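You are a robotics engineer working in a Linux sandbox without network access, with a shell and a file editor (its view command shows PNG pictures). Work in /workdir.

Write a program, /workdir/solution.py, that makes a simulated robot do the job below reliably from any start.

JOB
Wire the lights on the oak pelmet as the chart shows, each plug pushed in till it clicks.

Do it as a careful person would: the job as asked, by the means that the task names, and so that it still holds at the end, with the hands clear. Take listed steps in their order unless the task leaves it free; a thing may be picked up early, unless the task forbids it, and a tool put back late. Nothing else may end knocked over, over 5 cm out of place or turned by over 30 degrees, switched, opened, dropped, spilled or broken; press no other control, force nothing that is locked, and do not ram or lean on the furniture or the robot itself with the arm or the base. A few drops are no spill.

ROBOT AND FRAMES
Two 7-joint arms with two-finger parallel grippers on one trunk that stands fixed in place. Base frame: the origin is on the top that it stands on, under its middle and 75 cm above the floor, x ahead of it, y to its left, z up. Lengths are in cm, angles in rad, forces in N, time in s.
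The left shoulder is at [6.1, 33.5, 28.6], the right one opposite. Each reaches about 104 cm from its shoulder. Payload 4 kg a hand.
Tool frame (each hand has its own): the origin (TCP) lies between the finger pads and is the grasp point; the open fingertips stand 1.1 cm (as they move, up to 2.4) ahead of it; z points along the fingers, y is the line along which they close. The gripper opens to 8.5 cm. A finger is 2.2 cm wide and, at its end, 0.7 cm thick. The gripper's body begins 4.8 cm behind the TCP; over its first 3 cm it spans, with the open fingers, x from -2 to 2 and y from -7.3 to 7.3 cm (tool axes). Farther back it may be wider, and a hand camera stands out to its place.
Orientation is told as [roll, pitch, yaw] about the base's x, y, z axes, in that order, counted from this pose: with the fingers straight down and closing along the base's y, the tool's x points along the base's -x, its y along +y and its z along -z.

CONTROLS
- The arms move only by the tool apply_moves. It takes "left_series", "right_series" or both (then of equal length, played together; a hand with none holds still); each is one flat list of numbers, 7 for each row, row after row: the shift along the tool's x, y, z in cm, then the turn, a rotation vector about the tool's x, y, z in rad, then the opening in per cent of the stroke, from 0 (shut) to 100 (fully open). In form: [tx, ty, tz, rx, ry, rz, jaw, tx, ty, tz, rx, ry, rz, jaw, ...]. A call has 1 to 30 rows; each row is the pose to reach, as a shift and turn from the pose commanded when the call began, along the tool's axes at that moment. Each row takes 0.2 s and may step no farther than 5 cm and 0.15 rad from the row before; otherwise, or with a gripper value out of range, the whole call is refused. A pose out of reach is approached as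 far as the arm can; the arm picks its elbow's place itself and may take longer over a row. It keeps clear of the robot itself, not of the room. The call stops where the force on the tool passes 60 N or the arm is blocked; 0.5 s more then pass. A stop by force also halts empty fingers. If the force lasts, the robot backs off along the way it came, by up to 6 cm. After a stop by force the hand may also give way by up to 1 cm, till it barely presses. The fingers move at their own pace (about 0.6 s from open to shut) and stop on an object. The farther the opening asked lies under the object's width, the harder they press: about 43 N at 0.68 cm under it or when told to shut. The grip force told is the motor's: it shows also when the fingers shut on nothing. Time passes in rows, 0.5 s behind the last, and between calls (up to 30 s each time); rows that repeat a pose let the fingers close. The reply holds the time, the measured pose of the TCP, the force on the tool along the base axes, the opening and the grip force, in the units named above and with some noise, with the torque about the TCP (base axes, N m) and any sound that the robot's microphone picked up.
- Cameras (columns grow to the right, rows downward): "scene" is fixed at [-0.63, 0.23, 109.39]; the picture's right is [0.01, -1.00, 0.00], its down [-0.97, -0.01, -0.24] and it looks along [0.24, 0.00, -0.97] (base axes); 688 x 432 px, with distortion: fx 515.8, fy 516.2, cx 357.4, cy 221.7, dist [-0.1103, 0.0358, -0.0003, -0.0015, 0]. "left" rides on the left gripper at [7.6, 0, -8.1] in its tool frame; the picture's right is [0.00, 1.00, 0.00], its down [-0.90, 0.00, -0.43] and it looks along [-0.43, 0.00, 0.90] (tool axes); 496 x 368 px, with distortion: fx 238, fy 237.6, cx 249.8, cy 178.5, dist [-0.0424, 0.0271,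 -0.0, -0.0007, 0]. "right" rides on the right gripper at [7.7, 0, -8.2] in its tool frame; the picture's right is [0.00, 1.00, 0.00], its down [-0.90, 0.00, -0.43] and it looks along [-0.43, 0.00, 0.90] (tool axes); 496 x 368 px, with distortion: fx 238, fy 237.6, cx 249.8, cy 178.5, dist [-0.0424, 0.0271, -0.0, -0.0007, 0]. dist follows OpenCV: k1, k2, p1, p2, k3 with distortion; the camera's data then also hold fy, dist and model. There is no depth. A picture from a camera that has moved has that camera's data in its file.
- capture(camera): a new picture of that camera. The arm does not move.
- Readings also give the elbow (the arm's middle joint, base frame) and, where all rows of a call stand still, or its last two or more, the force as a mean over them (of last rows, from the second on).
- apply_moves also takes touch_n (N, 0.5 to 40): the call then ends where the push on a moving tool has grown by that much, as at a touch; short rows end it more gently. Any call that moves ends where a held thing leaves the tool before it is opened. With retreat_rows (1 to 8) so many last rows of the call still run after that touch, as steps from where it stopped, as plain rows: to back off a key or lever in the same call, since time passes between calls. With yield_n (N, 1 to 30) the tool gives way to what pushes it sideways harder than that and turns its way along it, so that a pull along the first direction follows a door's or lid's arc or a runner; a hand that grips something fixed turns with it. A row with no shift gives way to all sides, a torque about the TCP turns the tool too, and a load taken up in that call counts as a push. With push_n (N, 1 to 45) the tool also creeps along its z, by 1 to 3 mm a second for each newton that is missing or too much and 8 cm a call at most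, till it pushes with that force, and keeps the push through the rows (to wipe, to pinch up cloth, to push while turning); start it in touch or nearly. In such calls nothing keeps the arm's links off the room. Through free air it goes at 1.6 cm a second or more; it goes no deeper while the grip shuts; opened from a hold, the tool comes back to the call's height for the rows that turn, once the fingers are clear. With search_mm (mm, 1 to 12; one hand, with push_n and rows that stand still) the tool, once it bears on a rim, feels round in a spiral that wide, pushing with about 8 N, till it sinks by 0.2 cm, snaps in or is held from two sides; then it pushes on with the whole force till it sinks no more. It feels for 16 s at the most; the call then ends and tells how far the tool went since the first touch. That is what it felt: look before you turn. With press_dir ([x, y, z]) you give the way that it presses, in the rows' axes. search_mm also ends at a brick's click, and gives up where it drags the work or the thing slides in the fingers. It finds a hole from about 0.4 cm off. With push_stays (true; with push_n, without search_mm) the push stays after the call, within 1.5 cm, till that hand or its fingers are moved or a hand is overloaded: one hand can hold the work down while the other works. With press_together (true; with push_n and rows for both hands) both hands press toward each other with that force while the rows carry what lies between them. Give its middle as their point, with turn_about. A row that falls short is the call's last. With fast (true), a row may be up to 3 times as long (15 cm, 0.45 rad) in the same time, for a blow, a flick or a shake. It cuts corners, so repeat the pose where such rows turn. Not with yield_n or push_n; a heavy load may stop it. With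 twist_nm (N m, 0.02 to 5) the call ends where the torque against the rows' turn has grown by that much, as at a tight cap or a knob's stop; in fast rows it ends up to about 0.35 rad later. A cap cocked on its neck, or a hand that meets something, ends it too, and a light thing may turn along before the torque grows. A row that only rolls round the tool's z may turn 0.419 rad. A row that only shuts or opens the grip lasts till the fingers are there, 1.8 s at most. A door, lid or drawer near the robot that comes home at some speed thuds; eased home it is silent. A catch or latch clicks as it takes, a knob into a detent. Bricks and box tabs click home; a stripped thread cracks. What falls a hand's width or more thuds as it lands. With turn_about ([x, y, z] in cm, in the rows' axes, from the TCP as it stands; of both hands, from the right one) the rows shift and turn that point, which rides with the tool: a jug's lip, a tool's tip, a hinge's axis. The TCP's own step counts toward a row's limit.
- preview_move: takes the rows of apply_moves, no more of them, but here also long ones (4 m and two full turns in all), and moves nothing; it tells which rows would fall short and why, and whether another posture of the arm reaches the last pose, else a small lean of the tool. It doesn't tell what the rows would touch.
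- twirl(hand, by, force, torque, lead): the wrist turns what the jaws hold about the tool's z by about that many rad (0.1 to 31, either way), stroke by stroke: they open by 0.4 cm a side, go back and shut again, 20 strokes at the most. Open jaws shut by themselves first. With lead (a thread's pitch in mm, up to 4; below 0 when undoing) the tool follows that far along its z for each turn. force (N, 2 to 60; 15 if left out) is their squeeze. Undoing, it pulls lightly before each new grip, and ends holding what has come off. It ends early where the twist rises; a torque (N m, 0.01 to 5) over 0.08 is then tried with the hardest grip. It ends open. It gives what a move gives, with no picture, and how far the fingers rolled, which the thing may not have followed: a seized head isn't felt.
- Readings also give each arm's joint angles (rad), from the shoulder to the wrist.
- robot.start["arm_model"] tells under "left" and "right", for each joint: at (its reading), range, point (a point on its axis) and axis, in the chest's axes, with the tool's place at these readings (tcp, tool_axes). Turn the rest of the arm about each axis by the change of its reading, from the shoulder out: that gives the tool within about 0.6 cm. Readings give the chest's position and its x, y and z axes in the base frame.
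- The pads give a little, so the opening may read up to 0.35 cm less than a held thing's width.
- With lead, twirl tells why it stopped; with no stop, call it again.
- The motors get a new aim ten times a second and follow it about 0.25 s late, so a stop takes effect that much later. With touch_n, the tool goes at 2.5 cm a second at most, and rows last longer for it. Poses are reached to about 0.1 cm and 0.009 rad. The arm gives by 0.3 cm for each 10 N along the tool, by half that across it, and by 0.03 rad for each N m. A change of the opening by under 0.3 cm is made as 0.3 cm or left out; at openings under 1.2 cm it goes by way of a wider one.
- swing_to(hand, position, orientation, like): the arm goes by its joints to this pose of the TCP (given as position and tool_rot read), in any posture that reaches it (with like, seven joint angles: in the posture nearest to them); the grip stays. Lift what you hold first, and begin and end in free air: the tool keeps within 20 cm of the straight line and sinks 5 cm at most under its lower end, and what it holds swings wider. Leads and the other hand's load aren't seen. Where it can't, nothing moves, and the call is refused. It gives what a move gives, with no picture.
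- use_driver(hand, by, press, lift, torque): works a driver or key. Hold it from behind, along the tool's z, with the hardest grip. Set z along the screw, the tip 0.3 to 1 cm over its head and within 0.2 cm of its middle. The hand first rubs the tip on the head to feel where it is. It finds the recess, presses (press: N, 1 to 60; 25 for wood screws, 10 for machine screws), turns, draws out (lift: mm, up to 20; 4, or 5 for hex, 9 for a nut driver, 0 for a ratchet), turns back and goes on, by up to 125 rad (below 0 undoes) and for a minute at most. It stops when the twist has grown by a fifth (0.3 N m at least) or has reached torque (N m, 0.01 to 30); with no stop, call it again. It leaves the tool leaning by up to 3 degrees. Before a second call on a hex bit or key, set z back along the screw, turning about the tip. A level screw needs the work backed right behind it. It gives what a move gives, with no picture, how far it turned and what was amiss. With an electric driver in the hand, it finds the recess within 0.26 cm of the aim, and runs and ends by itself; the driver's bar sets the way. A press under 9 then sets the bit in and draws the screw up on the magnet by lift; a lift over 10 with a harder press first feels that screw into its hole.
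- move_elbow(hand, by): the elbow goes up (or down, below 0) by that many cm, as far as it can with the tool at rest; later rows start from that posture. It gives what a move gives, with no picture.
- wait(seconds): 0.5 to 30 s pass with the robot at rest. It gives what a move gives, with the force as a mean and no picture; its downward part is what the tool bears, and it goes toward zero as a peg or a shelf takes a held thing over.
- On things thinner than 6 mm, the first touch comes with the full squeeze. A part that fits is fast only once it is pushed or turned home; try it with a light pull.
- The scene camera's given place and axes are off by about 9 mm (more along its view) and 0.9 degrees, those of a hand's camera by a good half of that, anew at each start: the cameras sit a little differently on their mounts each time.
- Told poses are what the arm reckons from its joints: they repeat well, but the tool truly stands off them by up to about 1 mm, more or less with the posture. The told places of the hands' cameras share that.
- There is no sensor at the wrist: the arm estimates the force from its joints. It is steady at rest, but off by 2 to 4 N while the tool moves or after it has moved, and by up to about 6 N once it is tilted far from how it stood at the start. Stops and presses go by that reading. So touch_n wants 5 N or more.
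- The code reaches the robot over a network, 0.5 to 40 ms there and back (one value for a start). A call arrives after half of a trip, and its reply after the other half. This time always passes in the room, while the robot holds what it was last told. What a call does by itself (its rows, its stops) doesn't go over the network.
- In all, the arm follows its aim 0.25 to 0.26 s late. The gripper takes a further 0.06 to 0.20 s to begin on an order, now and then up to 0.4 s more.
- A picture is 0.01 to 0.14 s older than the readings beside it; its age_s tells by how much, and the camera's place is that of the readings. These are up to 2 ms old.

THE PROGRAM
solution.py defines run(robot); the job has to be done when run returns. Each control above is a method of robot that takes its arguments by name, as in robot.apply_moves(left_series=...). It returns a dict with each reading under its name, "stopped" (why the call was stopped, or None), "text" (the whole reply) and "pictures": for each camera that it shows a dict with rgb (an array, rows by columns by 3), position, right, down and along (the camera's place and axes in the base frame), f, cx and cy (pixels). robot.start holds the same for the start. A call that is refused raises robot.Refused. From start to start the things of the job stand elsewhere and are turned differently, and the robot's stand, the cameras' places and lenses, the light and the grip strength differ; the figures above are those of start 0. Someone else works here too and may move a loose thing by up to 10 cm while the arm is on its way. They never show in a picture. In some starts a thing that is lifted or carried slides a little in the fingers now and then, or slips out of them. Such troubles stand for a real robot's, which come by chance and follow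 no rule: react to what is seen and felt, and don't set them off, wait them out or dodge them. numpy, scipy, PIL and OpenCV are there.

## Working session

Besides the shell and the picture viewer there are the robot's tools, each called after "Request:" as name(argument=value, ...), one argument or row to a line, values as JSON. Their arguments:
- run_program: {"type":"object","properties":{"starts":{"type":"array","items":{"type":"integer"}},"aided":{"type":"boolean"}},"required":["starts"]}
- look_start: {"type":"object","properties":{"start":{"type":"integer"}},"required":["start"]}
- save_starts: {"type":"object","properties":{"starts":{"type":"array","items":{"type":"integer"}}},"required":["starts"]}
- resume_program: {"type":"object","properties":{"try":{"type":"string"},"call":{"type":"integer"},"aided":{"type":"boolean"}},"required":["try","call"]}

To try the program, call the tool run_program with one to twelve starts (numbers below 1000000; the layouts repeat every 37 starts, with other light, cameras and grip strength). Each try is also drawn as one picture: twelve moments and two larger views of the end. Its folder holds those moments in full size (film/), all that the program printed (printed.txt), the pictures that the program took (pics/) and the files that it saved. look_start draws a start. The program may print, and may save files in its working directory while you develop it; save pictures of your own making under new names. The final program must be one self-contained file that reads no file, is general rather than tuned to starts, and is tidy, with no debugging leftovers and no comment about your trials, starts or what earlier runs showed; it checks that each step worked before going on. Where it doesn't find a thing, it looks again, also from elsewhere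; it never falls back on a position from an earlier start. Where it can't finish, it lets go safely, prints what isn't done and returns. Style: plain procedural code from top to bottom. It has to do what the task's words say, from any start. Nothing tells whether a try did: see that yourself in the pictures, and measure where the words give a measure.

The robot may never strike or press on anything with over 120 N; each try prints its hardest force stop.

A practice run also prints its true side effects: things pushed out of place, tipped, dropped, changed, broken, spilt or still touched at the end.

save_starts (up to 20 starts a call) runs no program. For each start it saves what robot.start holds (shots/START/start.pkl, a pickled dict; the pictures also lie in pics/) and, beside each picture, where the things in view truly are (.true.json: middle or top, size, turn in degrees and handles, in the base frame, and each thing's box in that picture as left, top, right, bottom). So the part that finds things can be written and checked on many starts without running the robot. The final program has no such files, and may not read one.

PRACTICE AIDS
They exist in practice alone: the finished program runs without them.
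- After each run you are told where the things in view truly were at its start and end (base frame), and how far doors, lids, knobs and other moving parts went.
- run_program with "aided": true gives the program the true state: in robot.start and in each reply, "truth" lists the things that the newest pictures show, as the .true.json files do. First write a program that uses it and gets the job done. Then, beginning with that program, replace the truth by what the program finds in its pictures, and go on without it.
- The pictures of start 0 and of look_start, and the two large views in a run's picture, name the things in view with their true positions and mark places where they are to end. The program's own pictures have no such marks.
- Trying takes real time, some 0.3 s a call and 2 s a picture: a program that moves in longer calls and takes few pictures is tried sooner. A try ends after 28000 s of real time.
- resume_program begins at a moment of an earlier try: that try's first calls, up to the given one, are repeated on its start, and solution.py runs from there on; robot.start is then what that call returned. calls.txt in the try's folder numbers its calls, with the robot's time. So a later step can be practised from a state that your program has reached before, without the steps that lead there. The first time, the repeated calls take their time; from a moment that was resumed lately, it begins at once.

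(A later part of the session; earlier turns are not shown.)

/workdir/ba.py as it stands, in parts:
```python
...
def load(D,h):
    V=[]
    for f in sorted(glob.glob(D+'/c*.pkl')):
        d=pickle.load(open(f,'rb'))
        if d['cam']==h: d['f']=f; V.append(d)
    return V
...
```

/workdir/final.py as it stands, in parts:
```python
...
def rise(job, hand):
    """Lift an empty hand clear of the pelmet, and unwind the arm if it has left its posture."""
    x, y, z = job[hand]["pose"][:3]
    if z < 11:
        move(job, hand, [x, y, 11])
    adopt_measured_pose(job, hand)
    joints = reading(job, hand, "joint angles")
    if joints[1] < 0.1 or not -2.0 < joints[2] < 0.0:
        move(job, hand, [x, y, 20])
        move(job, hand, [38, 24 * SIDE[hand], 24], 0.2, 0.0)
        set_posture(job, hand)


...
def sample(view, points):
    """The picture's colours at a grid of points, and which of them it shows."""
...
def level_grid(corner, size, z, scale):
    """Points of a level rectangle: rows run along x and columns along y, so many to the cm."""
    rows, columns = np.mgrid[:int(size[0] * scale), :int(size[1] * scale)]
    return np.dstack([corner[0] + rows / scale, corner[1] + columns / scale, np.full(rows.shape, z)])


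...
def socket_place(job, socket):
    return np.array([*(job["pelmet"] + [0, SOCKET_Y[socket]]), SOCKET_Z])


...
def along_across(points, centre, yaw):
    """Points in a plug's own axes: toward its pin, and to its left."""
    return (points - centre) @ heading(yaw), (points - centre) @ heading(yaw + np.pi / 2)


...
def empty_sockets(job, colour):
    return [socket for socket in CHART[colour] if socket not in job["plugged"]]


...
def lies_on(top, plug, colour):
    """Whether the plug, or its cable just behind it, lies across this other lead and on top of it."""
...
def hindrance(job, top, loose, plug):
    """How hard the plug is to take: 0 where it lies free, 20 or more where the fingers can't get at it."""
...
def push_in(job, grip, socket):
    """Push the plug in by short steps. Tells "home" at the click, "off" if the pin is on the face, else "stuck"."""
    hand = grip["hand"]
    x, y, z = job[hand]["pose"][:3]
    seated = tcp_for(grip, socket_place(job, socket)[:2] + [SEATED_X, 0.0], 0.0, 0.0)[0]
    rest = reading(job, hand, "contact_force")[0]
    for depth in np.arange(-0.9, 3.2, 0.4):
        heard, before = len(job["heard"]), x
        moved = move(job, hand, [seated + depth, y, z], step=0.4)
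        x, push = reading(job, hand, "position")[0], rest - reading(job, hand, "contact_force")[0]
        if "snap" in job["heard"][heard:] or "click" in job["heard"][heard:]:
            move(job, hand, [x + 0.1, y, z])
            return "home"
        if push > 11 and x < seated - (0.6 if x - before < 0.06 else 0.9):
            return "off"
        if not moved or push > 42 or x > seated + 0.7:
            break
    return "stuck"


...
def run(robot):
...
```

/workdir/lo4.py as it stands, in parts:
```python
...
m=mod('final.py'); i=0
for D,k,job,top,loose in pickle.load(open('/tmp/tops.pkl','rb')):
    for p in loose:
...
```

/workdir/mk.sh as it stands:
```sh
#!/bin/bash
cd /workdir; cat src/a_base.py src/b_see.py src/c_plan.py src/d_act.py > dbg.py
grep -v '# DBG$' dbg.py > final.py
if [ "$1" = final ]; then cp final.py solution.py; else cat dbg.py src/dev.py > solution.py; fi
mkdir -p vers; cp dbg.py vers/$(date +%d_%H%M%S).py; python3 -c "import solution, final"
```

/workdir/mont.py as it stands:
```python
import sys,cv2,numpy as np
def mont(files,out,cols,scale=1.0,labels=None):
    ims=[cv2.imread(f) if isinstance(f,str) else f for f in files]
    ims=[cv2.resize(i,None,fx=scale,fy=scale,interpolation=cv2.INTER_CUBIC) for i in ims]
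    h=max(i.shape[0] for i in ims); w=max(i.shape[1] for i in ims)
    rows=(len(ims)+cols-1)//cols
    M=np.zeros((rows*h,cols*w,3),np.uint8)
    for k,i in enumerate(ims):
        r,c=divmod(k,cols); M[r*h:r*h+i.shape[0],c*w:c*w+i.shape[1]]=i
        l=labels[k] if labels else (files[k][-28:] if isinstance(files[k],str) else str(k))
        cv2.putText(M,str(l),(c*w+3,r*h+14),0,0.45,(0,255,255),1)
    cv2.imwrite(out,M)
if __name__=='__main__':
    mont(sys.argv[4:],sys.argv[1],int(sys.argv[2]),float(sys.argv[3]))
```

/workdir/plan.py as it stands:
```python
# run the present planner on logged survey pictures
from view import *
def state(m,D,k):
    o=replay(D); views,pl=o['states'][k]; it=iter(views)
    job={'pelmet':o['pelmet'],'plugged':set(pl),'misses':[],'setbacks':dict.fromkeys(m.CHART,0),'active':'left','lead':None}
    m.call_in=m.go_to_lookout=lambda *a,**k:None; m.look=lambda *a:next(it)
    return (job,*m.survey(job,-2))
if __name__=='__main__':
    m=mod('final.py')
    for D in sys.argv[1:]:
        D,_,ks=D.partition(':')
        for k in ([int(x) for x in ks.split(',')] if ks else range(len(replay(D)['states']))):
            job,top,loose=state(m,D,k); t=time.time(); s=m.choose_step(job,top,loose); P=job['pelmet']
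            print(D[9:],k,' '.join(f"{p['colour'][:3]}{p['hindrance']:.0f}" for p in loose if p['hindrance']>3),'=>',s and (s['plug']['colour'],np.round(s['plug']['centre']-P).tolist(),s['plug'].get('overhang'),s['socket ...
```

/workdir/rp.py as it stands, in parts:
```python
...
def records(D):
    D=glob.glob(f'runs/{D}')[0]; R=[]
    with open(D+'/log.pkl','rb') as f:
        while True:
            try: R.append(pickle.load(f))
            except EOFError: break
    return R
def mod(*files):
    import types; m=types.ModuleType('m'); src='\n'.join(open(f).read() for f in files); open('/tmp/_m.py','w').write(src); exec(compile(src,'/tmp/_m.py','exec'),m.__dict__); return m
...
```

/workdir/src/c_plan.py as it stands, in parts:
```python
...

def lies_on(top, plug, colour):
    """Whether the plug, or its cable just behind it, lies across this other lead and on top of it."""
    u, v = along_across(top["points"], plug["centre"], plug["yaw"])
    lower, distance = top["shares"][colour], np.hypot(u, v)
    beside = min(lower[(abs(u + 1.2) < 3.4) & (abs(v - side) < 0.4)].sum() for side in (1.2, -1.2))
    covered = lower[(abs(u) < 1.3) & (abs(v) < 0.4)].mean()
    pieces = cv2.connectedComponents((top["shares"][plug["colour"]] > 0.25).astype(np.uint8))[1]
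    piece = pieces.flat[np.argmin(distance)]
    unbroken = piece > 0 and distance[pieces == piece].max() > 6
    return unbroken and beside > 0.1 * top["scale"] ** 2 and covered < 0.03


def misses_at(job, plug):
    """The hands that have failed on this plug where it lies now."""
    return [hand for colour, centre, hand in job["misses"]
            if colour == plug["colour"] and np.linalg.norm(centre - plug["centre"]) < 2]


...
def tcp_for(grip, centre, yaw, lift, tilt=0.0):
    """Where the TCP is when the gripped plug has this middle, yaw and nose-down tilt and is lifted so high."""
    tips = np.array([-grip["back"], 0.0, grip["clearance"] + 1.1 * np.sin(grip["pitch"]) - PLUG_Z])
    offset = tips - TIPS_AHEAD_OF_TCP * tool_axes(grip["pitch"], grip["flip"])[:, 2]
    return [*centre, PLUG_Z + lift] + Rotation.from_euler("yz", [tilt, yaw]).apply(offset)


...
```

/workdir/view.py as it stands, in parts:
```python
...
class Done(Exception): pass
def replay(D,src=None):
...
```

View /workdir/v/a.png

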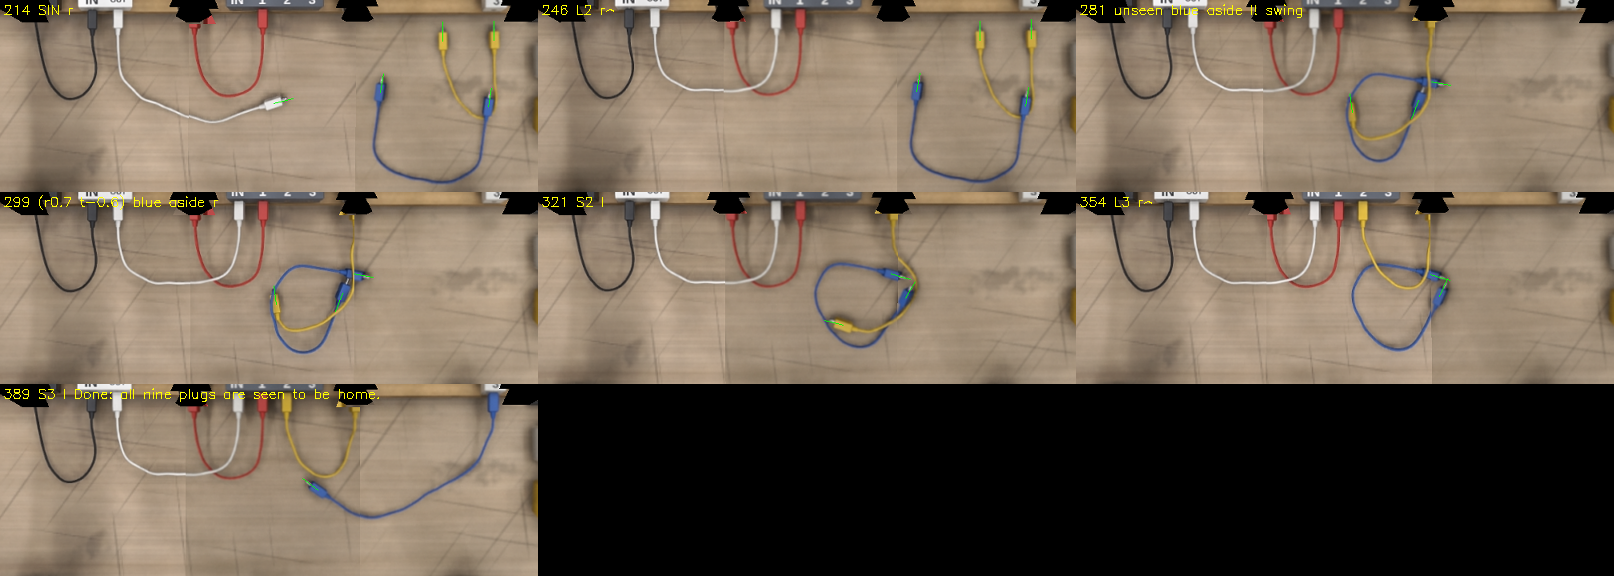

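```bash
cd /workdir && cat > lo5.py <<'E'
from plan import *
m=mod('final.py')
for a in sys.argv[1:]:
  D,_,k=a.partition(':'); job,top,loose=state(m,D,int(k))
  for p in loose:
        for c in m.CHART:
            if c==p['colour']: continue
            u,v=m.along_across(top['points'],p['centre'],p['yaw']); d=np.hypot(u,v)
            cr=[top['shares'][c][(abs(u+1.2)<3.4)&(abs(v-s)<0.4)].sum()/64 for s in (1.2,-1.2)]
            cr2=[top['shares'][c][(abs(u+1.2)<3.4)&(abs(v-s)<0.7)].sum()/64 for s in (1.4,-1.4)]
            if max(cr)<0.06: continue
            def neck(f):
                for t in np.arange(0.9,-1,-0.05):
                    l=cv2.connectedComponents((f>t).astype(np.uint8))[1]; q=l.flat[d.argmin()]
                    if q>0 and d[l==q].max()>6: return t
                return -1
            print(a,p['colour'],c,np.round(cr,2),np.round(cr2,2),round(neck(top['shares'][p['colour']]),2),m.lies_on(top,p,c),round(m.hindrance(job,top,loose,p)))
E
python3 lo5.py 021_start143:7 021_start134:7 021_start107:7 021_start118:7; python3 view.py c 021_start118 260 335
```

```text
021_start143:7 blue yellow [0.35 0.68] [0.62 0.75] -0.0 False 2
021_start134:7 blue yellow [0.14 0.18] [0.32 0.4 ] 0.05 False 1
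021_start107:7 blue yellow [0.71 0.  ] [1.23 0.  ] 0.5 False 3
021_start118:7 blue yellow [0.38 0.33] [0.68 0.56] -0.0 False 2
260 cap right []
261 l [29.97, 57.83, 19.77] [0.0, 0.1, 0.8] F [-1, -2, 1] 8.51
262 r [31.19, -17.58, 13.64] [0.0, 0.08, 0.4] F [1, 0, 0] 8.51
263 r [29.42, -13.48, 9.16] [0.0, 0.08, 0.39] F [1, 1, 0] 8.51
264 cap right []
265 r [32.91, -21.76, 9.08] [0.0, 0.08, 0.39] F [1, -1, 0] 8.51
266 cap right []
267 r [24.89, -20.17, 9.65] [0.0, 0.07, 0.34] F [0, 0, 0] 2.37
268 r [24.78, -20.18, 2.61] [0.0, 0.08, 0.33] F [0, 0, 1] 2.37
269 r [24.77, -20.18, 2.6] [0.0, 0.08, 0.33] F [0, 1, 1] 1.4
270 r [24.81, -20.11, 8.12] [0.0, 0.08, 0.33] F [0, 0, -1] 1.4
271 r [28.53, -27.53, 31.62] [0.0, 0.58, 0.0] F [0, 0, -2] 1.4
272 r [24.37, -13.07, 31.57] [-0.0, 0.58, 0.8] F [0, -1, 0] 1.4
273 r [24.7, -12.24, 27.57] [-0.0, 0.58, 0.8] F [1, -2, 0] 1.4
274 r [27.64, -4.03, 16.61] [0.0, 0.33, 0.8] F [0, -1, 1] 1.4
275 r [28.49, -0.53, 8.01] [0.0, 0.08, -0.0] F [1, -1, 0] 1.4
276 r [30.68, -0.63, 4.93] [0.0, 0.08, 0.0] F [-1, 0, 1] 1.4
277 r [30.9, -0.59, 5.08] [-0.0, 0.07, -0.0] F [0, -1, -1] 1.4
278 r [31.69, -0.56, 5.11] [-0.0, 0.07, 0.0] F [0, -1, 0] 1.4
279 r [31.7, -0.57, 5.12] [-0.0, 0.08, 0.0] F [-6, -1, 1] 1.4
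280 r [31.71, -0.57, 5.14] [-0.0, 0.08, 0.0] F [-13, -2, 3] 1.4
281 r [30.87, -0.61, 5.12] [-0.0, 0.07, 0.0] F [0, 1, -1] 1.4
282 r [30.85, -0.59, 4.76] [-0.0, 0.07, 0.0] F [0, 0, 0] 1.4
283 r [31.71, -0.64, 4.69] [-0.0, 0.07, -0.0] F [0, -2, -1] 1.4
284 r [31.93, -0.64, 4.71] [-0.0, 0.07, -0.0] F [-5, -2, 0] 1.4
285 r [31.96, -0.65, 4.73] [-0.0, 0.08, 0.0] F [-10, -2, 2] 1.4
286 r [31.98, -0.66, 4.74] [-0.01, 0.08, 0.0] F [-16, -4, 3] 1.4
287 r [30.93, -0.55, 4.71] [0.0, 0.07, 0.0] F [-1, 0, 1] 1.4
288 r [30.9, -0.58, 5.55] [0.0, 0.07, -0.0] F [1, 0, -1] 1.4
289 r [31.7, -0.55, 5.53] [-0.0, 0.07, -0.0] F [0, -2, -2] 1.4
290 r [31.7, -0.53, 5.53] [-0.0, 0.07, 0.0] F [-7, -1, 0] 1.4
291 r [31.71, -0.53, 5.54] [-0.0, 0.08, 0.0] F [-14, -3, 2] 1.4
292 r [30.89, -0.65, 5.54] [-0.0, 0.07, -0.0] F [0, -1, -1] 1.4
293 r [30.89, -0.22, 5.11] [-0.0, 0.07, 0.0] F [1, -2, 0] 1.4
294 r [31.69, -0.27, 5.06] [-0.0, 0.07, 0.0] F [-2, -2, -1] 1.4
295 r [31.7, -0.27, 5.09] [-0.0, 0.08, 0.0] F [-6, -2, 0] 1.4
296 r [31.7, -0.27, 5.1] [-0.01, 0.08, 0.0] F [-13, -2, 4] 1.4
297 r [30.9, -0.24, 5.09] [-0.0, 0.07, 0.0] F [-1, 0, -2] 1.4
298 r [30.92, -0.91, 5.09] [-0.0, 0.07, -0.0] F [1, 0, -2] 1.4
299 r [31.7, -0.85, 5.08] [-0.0, 0.07, 0.0] F [-1, 0, 0] 1.4
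300 r [31.71, -0.91, 5.12] [-0.0, 0.08, 0.0] F [-6, -1, 2] 1.4
301 r [31.73, -0.91, 5.14] [-0.0, 0.08, 0.0] F [-13, -2, 4] 1.4
302 r [30.9, -0.91, 5.12] [-0.0, 0.07, -0.0] F [1, -1, 1] 1.4
303 r [26.52, -0.95, 5.14] [-0.0, 0.07, 0.0] F [2, 1, -1] 1.4
304 r [26.49, -0.85, 2.92] [-0.0, 0.07, -0.0] F [2, 0, 2] 1.4 stopped in row 5 (right hand): the force on the tool changed by as much as was asked; the commanded pose now l
305 r [26.49, -0.85, 2.92] [-0.0, 0.07, -0.0] F [2, 0, 1] 2.28
306 r [26.53, -0.95, 7.95] [0.0, 0.07, -0.0] F [1, 0, -2] 2.28
307 r [26.49, -0.9, 11.03] [-0.0, 0.07, -0.0] F [-1, 0, 0] 2.28
308 r [34.09, 3.5, 9.0] [0.0, 0.0, -0.0] F [-2, -1, -1] 8.51
309 cap right []
310 r [34.02, -5.49, 9.02] [0.0, 0.0, -0.0] F [-1, -1, -1] 8.51
311 cap right []
312 r [26.67, -0.91, 9.54] [0.0, 0.0, -0.0] F [2, -2, -1] 2.37
313 r [26.65, -0.87, 2.5] [0.0, -0.0, -0.0] F [1, 0, 0] 2.37
314 r [26.64, -0.86, 2.5] [0.0, -0.0, 0.0] F [0, 0, -1] 1.4
315 r [26.61, -0.83, 8.05] [0.0, -0.0, 0.0] F [2, -1, -1] 1.4
316 r [28.51, -0.62, 8.06] [0.0, -0.0, 0.0] F [0, -1, -1] 1.4
317 r [30.5, -0.64, 4.98] [0.0, -0.0, 0.0] F [0, 1, -1] 1.4
318 r [30.82, -0.62, 4.97] [0.0, -0.0, -0.0] F [0, -1, 0] 1.4
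319 r [31.75, -0.63, 5.05] [0.0, -0.0, -0.0] F [-2, 0, -1] 1.4
320 r [31.93, -0.65, 5.09] [-0.0, -0.0, -0.0] F [-4, -2, 1] 1.4
321 r [32.02, -0.65, 5.12] [-0.0, 0.0, -0.0] F [-10, -4, 6] 1.4
322 r [32.07, -0.66, 5.13] [-0.0, 0.01, 0.0] F [-16, -3, 7] 1.4
323 r [32.13, -0.64, 5.12] [-0.01, 0.02, 0.0] F [-21, -4, 8] 1.4
324 r [32.18, -0.65, 5.13] [-0.01, 0.02, 0.01] F [-27, -3, 8] 1.4
325 r [32.24, -0.68, 5.12] [-0.01, 0.03, 0.01] F [-32, -4, 7] 1.4
326 r [32.4, -0.66, 5.07] [-0.01, 0.03, 0.01] F [-37, -3, 9] 1.4
327 r [32.72, -0.65, 4.9] [-0.01, 0.04, 0.01] F [-34, -3, -2] 1.4 heard: snap
328 r [32.79, -0.65, 4.84] [0.0, 0.0, -0.0] F [-1, 1, -4] 1.4
329 r [32.81, -0.65, 4.85] [0.0, 0.0, -0.0] F [0, 0, 1] 2.28
330 r [32.82, -0.55, 10.07] [0.0, -0.0, -0.0] F [1, 0, -1] 2.28
331 r [32.84, -0.56, 11.01] [-0.0, -0.0, -0.0] F [2, -1, -1] 2.28
332 r [32.55, -0.63, 12.02] [0.0, 0.5, 0.0] F [2, 0, -2] 8.51
333 cap right []
334 r [32.58, 1.09, 19.49] [-0.0, 0.5, -0.0] F [-1, 0, -2] 8.51
```

```bash
cd /workdir && cat > addtops.py <<'E'
from plan import *
m=mod('final.py'); T=pickle.load(open('/tmp/tops.pkl','rb')); have={t[0] for t in T}
for D in sys.argv[1:]:
    if D in have: continue
    for k in range(len(replay(D)['states'])):
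        job,top,loose=state(m,D,k); T.append((D,k,job,top,loose))
pickle.dump(T,open('/tmp/tops.pkl','wb')); print(len(T))
E
ls -la /tmp/tops.pkl; cat lieson.py | head -20; (ls runs | grep ^021 | xargs -P2 -n1 python3 -c "
import sys
from view import *
replay(sys.argv[1])"); echo ok
```

```text
-rw-r--r-- 1 agent agent 193413971 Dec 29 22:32 /tmp/tops.pkl
from plan import *
m=mod('final.py'); out=[]
for D in sys.argv[2:]:
    o=replay(D); S=o['surveys']; done=set()
    for k in range(len(S)):
        if k not in (0,) and '^' not in S[k][2]: continue
        job,top,loose=state(m,D,k); P=job['pelmet']
        for p in loose:
            for c in m.CHART:
                if c==p['colour'] or not m.empty_sockets(job,c): continue
                u,v=m.along_across(top['points'],p['centre'],p['yaw'])
                cr=min(top['shares'][c][(abs(u+1.2)<3.4)&(abs(v-s)<0.4)].sum()/64 for s in (1.2,-1.2))
                key=(c,p['colour'],tuple(np.round(p['centre']/2)))
                if cr>0.08 and key not in done:
                    done.add(key); g=m.level_grid(p['centre']-[7,4],(11,8),0.7,16)
                    vw=min(o['states'][k][0],key=lambda w:np.linalg.norm(w['position'][:2]-p['centre']))
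                    out.append((f"{D[9:]}.{k} {p['colour'][0]}{c[0]} {cr:.2f} {'ON' if m.lies_on(top,p,c) else '-'}",m.sample(vw,g)[0].astype(np.uint8)[::-1,::-1,::-1].copy()))
pickle.dump(out,open(sys.argv[1],'wb'))
ok
```

```bash
cd /workdir && cat > xs.py <<'E'
# collect small top views round every plug that has another lead on both sides
from plan import *
m=mod('final.py'); out=[]
for D in sys.argv[2:]:
    o=replay(D); done=set()
    for k in range(len(o['states'])):
        if len(o['states'][k][1])>7: continue
        job,top,loose=state(m,D,k)
        for p in loose:
            for c in m.CHART:
                if c==p['colour'] or c=='black' or len(m.empty_sockets(job,c))<2: continue
                u,v=m.along_across(top['points'],p['centre'],p['yaw'])
                cr=min(top['shares'][c][(abs(u+1.2)<3.4)&(abs(v-s)<0.4)].sum()/64 for s in (1.2,-1.2))
                key=(c,p['colour'],tuple(np.round(p['centre']/3)))
                if cr>0.08 and key not in done:
                    done.add(key); g=m.level_grid(p['centre']-[6,4],(10,8),0.7,14)
                    vw=min(o['states'][k][0],key=lambda w:np.linalg.norm(w['position'][:2]-p['centre']))
                    i,j=np.rint((p['centre']-top['points'][0,0])*8).astype(int); sl=np.s_[max(i-72,0):i+72,max(j-72,0):j+72]
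                    t={'scale':8,'points':top['points'][sl].copy(),'seen':top['seen'][sl].copy(),'shares':{a:b[sl].copy() for a,b in top['shares'].items()}}
                    out.append((D,k,p,c,t,m.sample(vw,g)[0].astype(np.uint8)[::-1,::-1,::-1].copy()))
pickle.dump(out,open(sys.argv[1],'wb'))
E
python3 xs.py /tmp/x1.pkl $(ls runs | grep -E '^(014|015)') & python3 xs.py /tmp/x2.pkl $(ls runs | grep -E '^(019|021)'); wait
cat > xs2.py <<'E'
from plan import *
m=mod('final.py'); X=pickle.load(open('/tmp/x1.pkl','rb'))+pickle.load(open('/tmp/x2.pkl','rb')); L=[]
for n,(D,k,p,c,top,im) in enumerate(X):
    u,v=m.along_across(top['points'],p['centre'],p['yaw']); d=np.hypot(u,v)
    def neck(f,A,B):
        for t in np.arange(0.9,0,-0.05):
            l=cv2.connectedComponents((f>t).astype(np.uint8))[1]
            if (set(l[A])&set(l[B]))-{0}: return t
        return 0
    win=(abs(u+1.2)<4.4)&(abs(v)<2)
    a=neck(top['shares'][p['colour']],d<0.3,d>6); b=neck(top['shares'][c]*win,win&(v>1),win&(v<-1))
    L.append(f"{n} {a:.2f} {b:.2f}"+' ON'*bool(m.lies_on(top,p,c)))
mont([x[-1] for x in X],'v/b.png',11,1.4,L)
E
python3 xs2.py
```

```text
(no output)
```

View /workdir/v/b.png

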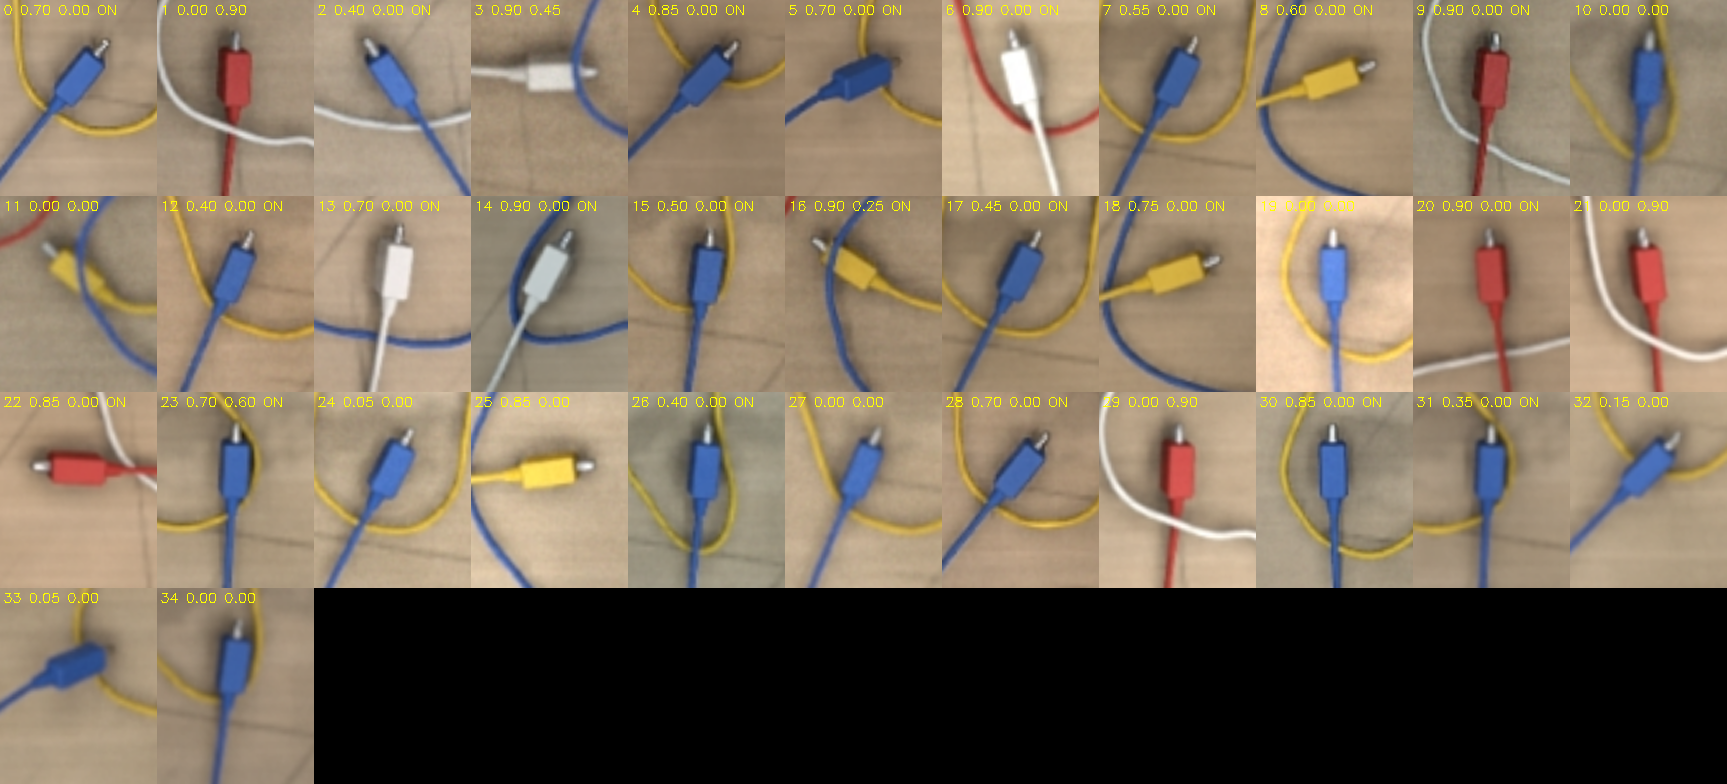

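```bash
cd /workdir && python3 - <<'E'
s=open('src/c_plan.py').read()
a=s.index('def lies_on'); b=s.index('def misses_at')
s=s[:a]+'''def lies_on(top, plug, colour):
    """Whether this other lead shows on both sides of the plug, or of its cable just behind, and is hidden between."""
    u, v = along_across(top["points"], plug["centre"], plug["yaw"])
    lead = (top["shares"][colour] > 0.2) & (abs(u + 1.4) < 3.4) & (abs(v) < 1.6)
    pieces = cv2.connectedComponents(lead.astype(np.uint8))[1]
    left, right = (pieces[lead & (side * v > 0.8)] for side in (1, -1))
    return min(len(left), len(right)) > 0.15 * top["scale"] ** 2 and not set(left) & set(right)


'''+s[b:]
open('src/c_plan.py','w').write(s)
E
./mk.sh; python3 - <<'E'
from plan import *
m=mod('final.py'); X=pickle.load(open('/tmp/x1.pkl','rb'))+pickle.load(open('/tmp/x2.pkl','rb'))
print('not ON:',[n for n,(D,k,p,c,top,im) in enumerate(X) if not m.lies_on(top,p,c)])
for D,k,job,top,loose in pickle.load(open('/tmp/tops.pkl','rb')):
    r=[(p['colour'][:3],c[:3]) for p in loose for c in m.CHART if c!=p['colour'] and c!='black' and len(m.empty_sockets(job,c))==2 and m.lies_on(top,p,c)]
    if r: print(D[:3],D[9:],k,r,end='; ')
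E
cat > pushes.py <<'E'
from view import *
def pushes(D):
    R=records(D); DD=glob.glob(f'runs/{D}')[0]; t=os.path.getmtime(DD+'/log.pkl')
    m=mod(max([v for v in glob.glob('vers/*.py') if os.path.getmtime(v)<t],key=os.path.getmtime))
    class Rb:
        start=R[0][2]; i=0; Refused=KeyError
        def __getattr__(s,name):
            def g(**kw):
                s.i+=1
                if s.i>=len(R) or R[s.i][0]!=name: raise Done()
                return R[s.i][2]
            return g
    rb=Rb(); out=[]; pi=m.push_in; m.print=lambda *a:None
    def push_in(job,grip,socket,*a,**k):
        h=grip['hand']; i=rb.i; seated=m.tcp_for(grip,m.socket_place(job,socket)[:2]+[m.SEATED_X,0],0.,0.)[0]; rest=R[i][2][h+'_contact_force'][0]
        r=pi(job,grip,socket,*a,**k)
        out.append((D,i,socket,h,r,[(R[j][2][h+'_position'][0]-seated,rest-R[j][2][h+'_contact_force'][0],R[j][2][h+'_position'][2]-R[i][2][h+'_position'][2],R[j][2][h+'_contact_force'][1],R[j][2][h+'_contact_force'][2]) for j in range(i+1,rb.i+1)])); return r
    m.push_in=push_in
    try: m.run(rb)
    except Done: pass
    pickle.dump(out,open(f'/tmp/push_{D}.pkl','wb'))
for D in sys.argv[1:]:
    if not os.path.exists(f'/tmp/push_{D}.pkl'): pushes(D)
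E
time (ls runs | grep -E '^(014|015|019|021)' | xargs -P2 -n4 timeout 500 python3 pushes.py)
```

```text
not ON: [1, 3, 16, 21, 29]
014 11 0 [('blu', 'yel')]; 014 11 2 [('blu', 'yel')]; 014 16 0 [('blu', 'whi')]; 014 23 0 [('blu', 'yel')]; 014 23 7 [('blu', 'yel')]; 014 28 0 [('whi', 'red')]; 015 76 0 [('blu', 'yel')]; 015 79 0 [('red', 'whi')]; 015 80 0 [('blu', 'yel')]; 015 80 5 [('blu', 'yel')]; 015 80 6 [('yel', 'blu')]; 015 81 0 [('blu', 'yel')]; 019 100 0 [('whi', 'blu')]; 019 104 0 [('whi', 'blu')]; 019 106 0 [('blu', 'yel')]; 019 106 7 [('blu', 'yel')]; 019 76 0 [('blu', 'yel')]; 019 76 7 [('blu', 'yel')]; 019 89 0 [('blu', 'yel')]; 019 89 6 [('blu', 'yel')]; 019 93 2 [('red', 'whi')]; 019 95 0 [('blu', 'yel')]; 019 95 6 [('blu', 'yel')]; 
Still running in the background as job /tmp/bash_jobs.1000/e736ff22e3b5 (pid 7626).
```

```bash
cd /workdir && cat > pushes2.py <<'E'
import glob,pickle,numpy as np,sys
P=[p for f in sorted(glob.glob('/tmp/push_*.pkl')) for p in pickle.load(open(f,'rb'))]
print(len(P),len(glob.glob('/tmp/push_*.pkl')))
H=[]
for D,i,s,h,r,T in P:
    T=np.array(T); k=np.flatnonzero(T[:,1]>11)
    if r!='home': print(D[:3],D[9:],i,s,h,r,[(round(float(a),2),int(b)) for a,b in T[:,:2]])
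    else: H.append((T[k[0],0] if len(k) else np.nan,T[k[0],0]-T[k[0]-1,0] if len(k) else np.nan,T[:,1].max(),T[-2,0],D,i,s,T))
A=np.array([h[:4] for h in H]); print(np.nanpercentile(A,[0,1,5,25,50,75,95,99,100],axis=0).round(2))
for h in sorted([h for h in H if h[0]==h[0]],key=lambda h:h[0])[:8]: print(h[4],h[5],h[6],[(round(float(a),2),int(b)) for a,b in h[7][:,:2]])
for h in sorted(H,key=lambda h:-h[2])[:6]: print(h[4],h[5],h[6],[(round(float(a),2),int(b)) for a,b in h[7][:,:2]])
E
python3 pushes2.py
```

```text
423 46
014 28 187 SPLITTER IN right off [(-1.0, 2), (-0.97, 8), (-0.94, 15)]
014 28 192 SPLITTER IN right off [(-1.07, 1), (-1.04, 7), (-1.03, 14)]
014 28 292 SPLITTER 3 right off [(-0.99, 2), (-0.97, 10), (-0.96, 18)]
014 28 297 SPLITTER 3 right off [(-1.04, 4), (-1.03, 10), (-1.01, 16)]
021 118 277 SPLITTER 2 right off [(-0.99, 0), (-0.98, 6), (-0.97, 13)]
021 118 282 SPLITTER 2 right off [(-0.97, 0), (-0.75, 4), (-0.72, 9), (-0.7, 15)]
021 118 288 SPLITTER 2 right off [(-0.98, 1), (-0.98, 7), (-0.97, 14)]
021 118 293 SPLITTER 2 right off [(-0.99, 2), (-0.98, 7), (-0.98, 13)]
021 118 298 SPLITTER 2 right off [(-0.98, 2), (-0.97, 7), (-0.95, 13)]
[[-7.200e-01  4.000e-02  6.700e+00 -4.200e-01]
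 [-6.400e-01  5.000e-02  7.530e+00 -1.800e-01]
 [-5.900e-01  8.000e-02  8.860e+00 -1.300e-01]
 [-5.000e-01  1.100e-01  1.200e+01 -3.000e-02]
 [-4.400e-01  1.300e-01  1.515e+01  3.000e-02]
 [-3.600e-01  1.600e-01  1.870e+01  7.000e-02]
 [ 2.000e-02  3.100e-01  2.197e+01  1.500e-01]
 [ 1.100e-01  4.000e-01  2.419e+01  2.000e-01]
 [ 1.700e-01  4.200e-01  3.640e+01  2.800e-01]]
014_start28 332 LAMP 3 [(-1.03, 3), (-0.84, 8), (-0.72, 11), (-0.63, 15), (-0.21, 18), (-0.19, 4)]
019_start104 113 SPLITTER 1 [(-0.92, 1), (-0.78, 5), (-0.67, 11), (-0.53, 14), (-0.44, 18), (-0.02, 18), (-0.01, 3)]
015_start83 352 LAMP 3 [(-0.96, 2), (-0.77, 7), (-0.66, 12), (-0.53, 16), (-0.42, 22), (0.0, 21), (-0.03, 5)]
019_start105 246 LAMP 2 [(-0.87, 1), (-0.72, 4), (-0.64, 12), (-0.57, 17), (-0.49, 24), (-0.35, 26), (-0.02, 27), (-0.05, 3)]
019_start95 205 DIMMER OUT [(-1.05, 2), (-0.87, 5), (-0.73, 10), (-0.64, 13), (-0.54, 20), (-0.1, 21), (-0.15, 3)]
021_start117 122 LAMP 1 [(-0.95, 2), (-0.74, 8), (-0.63, 12), (-0.51, 17), (-0.09, 16), (-0.11, 6)]
021_start118 211 SPLITTER IN [(-0.96, 4), (-0.79, 7), (-0.63, 13), (-0.55, 15), (-0.45, 19), (0.01, 19), (-0.02, 4)]
021_start109 266 SPLITTER 3 [(-0.97, 2), (-0.78, 7), (-0.62, 11), (-0.52, 16), (-0.41, 21), (0.04, 21), (0.01, 4)]
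021_start118 318 SPLITTER 2 [(-0.83, 1), (-0.65, 4), (-0.56, 9), (-0.51, 15), (-0.45, 21), (-0.4, 26), (-0.34, 31), (-0.18, 36), (0.14, 33), (0.21, 1)]
019_start105 246 LAMP 2 [(-0.87, 1), (-0.72, 4), (-0.64, 12), (-0.57, 17), (-0.49, 24), (-0.35, 26), (-0.02, 27), (-0.05, 3)]
014_start11 149 LAMP 1 [(-0.96, 0), (-0.95, 6), (-0.61, 6), (-0.56, 11), (-0.46, 15), (-0.37, 19), (-0.34, 24), (0.02, 25), (-0.01, 1)]
021_start132 290 LAMP 2 [(-0.87, 1), (-0.7, 4), (-0.59, 8), (-0.45, 12), (-0.38, 17), (-0.31, 22), (0.08, 24), (0.05, 4)]
015_start79 241 SPLITTER 3 [(-0.95, 1), (-0.83, 5), (-0.72, 8), (-0.58, 12), (-0.5, 16), (-0.39, 24), (-0.02, 22), (-0.05, 1)]
015_start74 166 LAMP 1 [(-0.93, 3), (-0.78, 6), (-0.66, 10), (-0.52, 14), (-0.46, 19), (-0.36, 24), (0.05, 23), (0.03, 5)]
```

```bash
cd /workdir && python3 - <<'E'
s=open('src/d_act.py').read()
s=s.replace('''    x, y, z = job[hand]["pose"][:3]
    seated =''','''    _, y, z = job[hand]["pose"][:3]
    seated =''')
s=s.replace('''        heard, before = len(job["heard"]), x
''','''        heard = len(job["heard"])
''')
s=s.replace("if push > 11 and x < seated - (0.6 if x - before < 0.06 else 0.9):","if push > 11 and x < seated - 0.83:")
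open('src/d_act.py','w').write(s)
E
./mk.sh; sed -n '/^def push_in/,/^def insert/p' final.py
```

```text
def push_in(job, grip, socket):
    """Push the plug in by short steps. Tells "home" at the click, "off" if the pin is on the face, else "stuck"."""
    hand = grip["hand"]
    _, y, z = job[hand]["pose"][:3]
    seated = tcp_for(grip, socket_place(job, socket)[:2] + [SEATED_X, 0.0], 0.0, 0.0)[0]
    rest = reading(job, hand, "contact_force")[0]
    for depth in np.arange(-0.9, 3.2, 0.4):
        heard = len(job["heard"])
        moved = move(job, hand, [seated + depth, y, z], step=0.4)
        x, push = reading(job, hand, "position")[0], rest - reading(job, hand, "contact_force")[0]
        if "snap" in job["heard"][heard:] or "click" in job["heard"][heard:]:
            move(job, hand, [x + 0.1, y, z])
            return "home"
        if push > 11 and x < seated - 0.83:
            return "off"
        if not moved or push > 42 or x > seated + 0.7:
            break
    return "stuck"


def insert(job, grip, socket):
```

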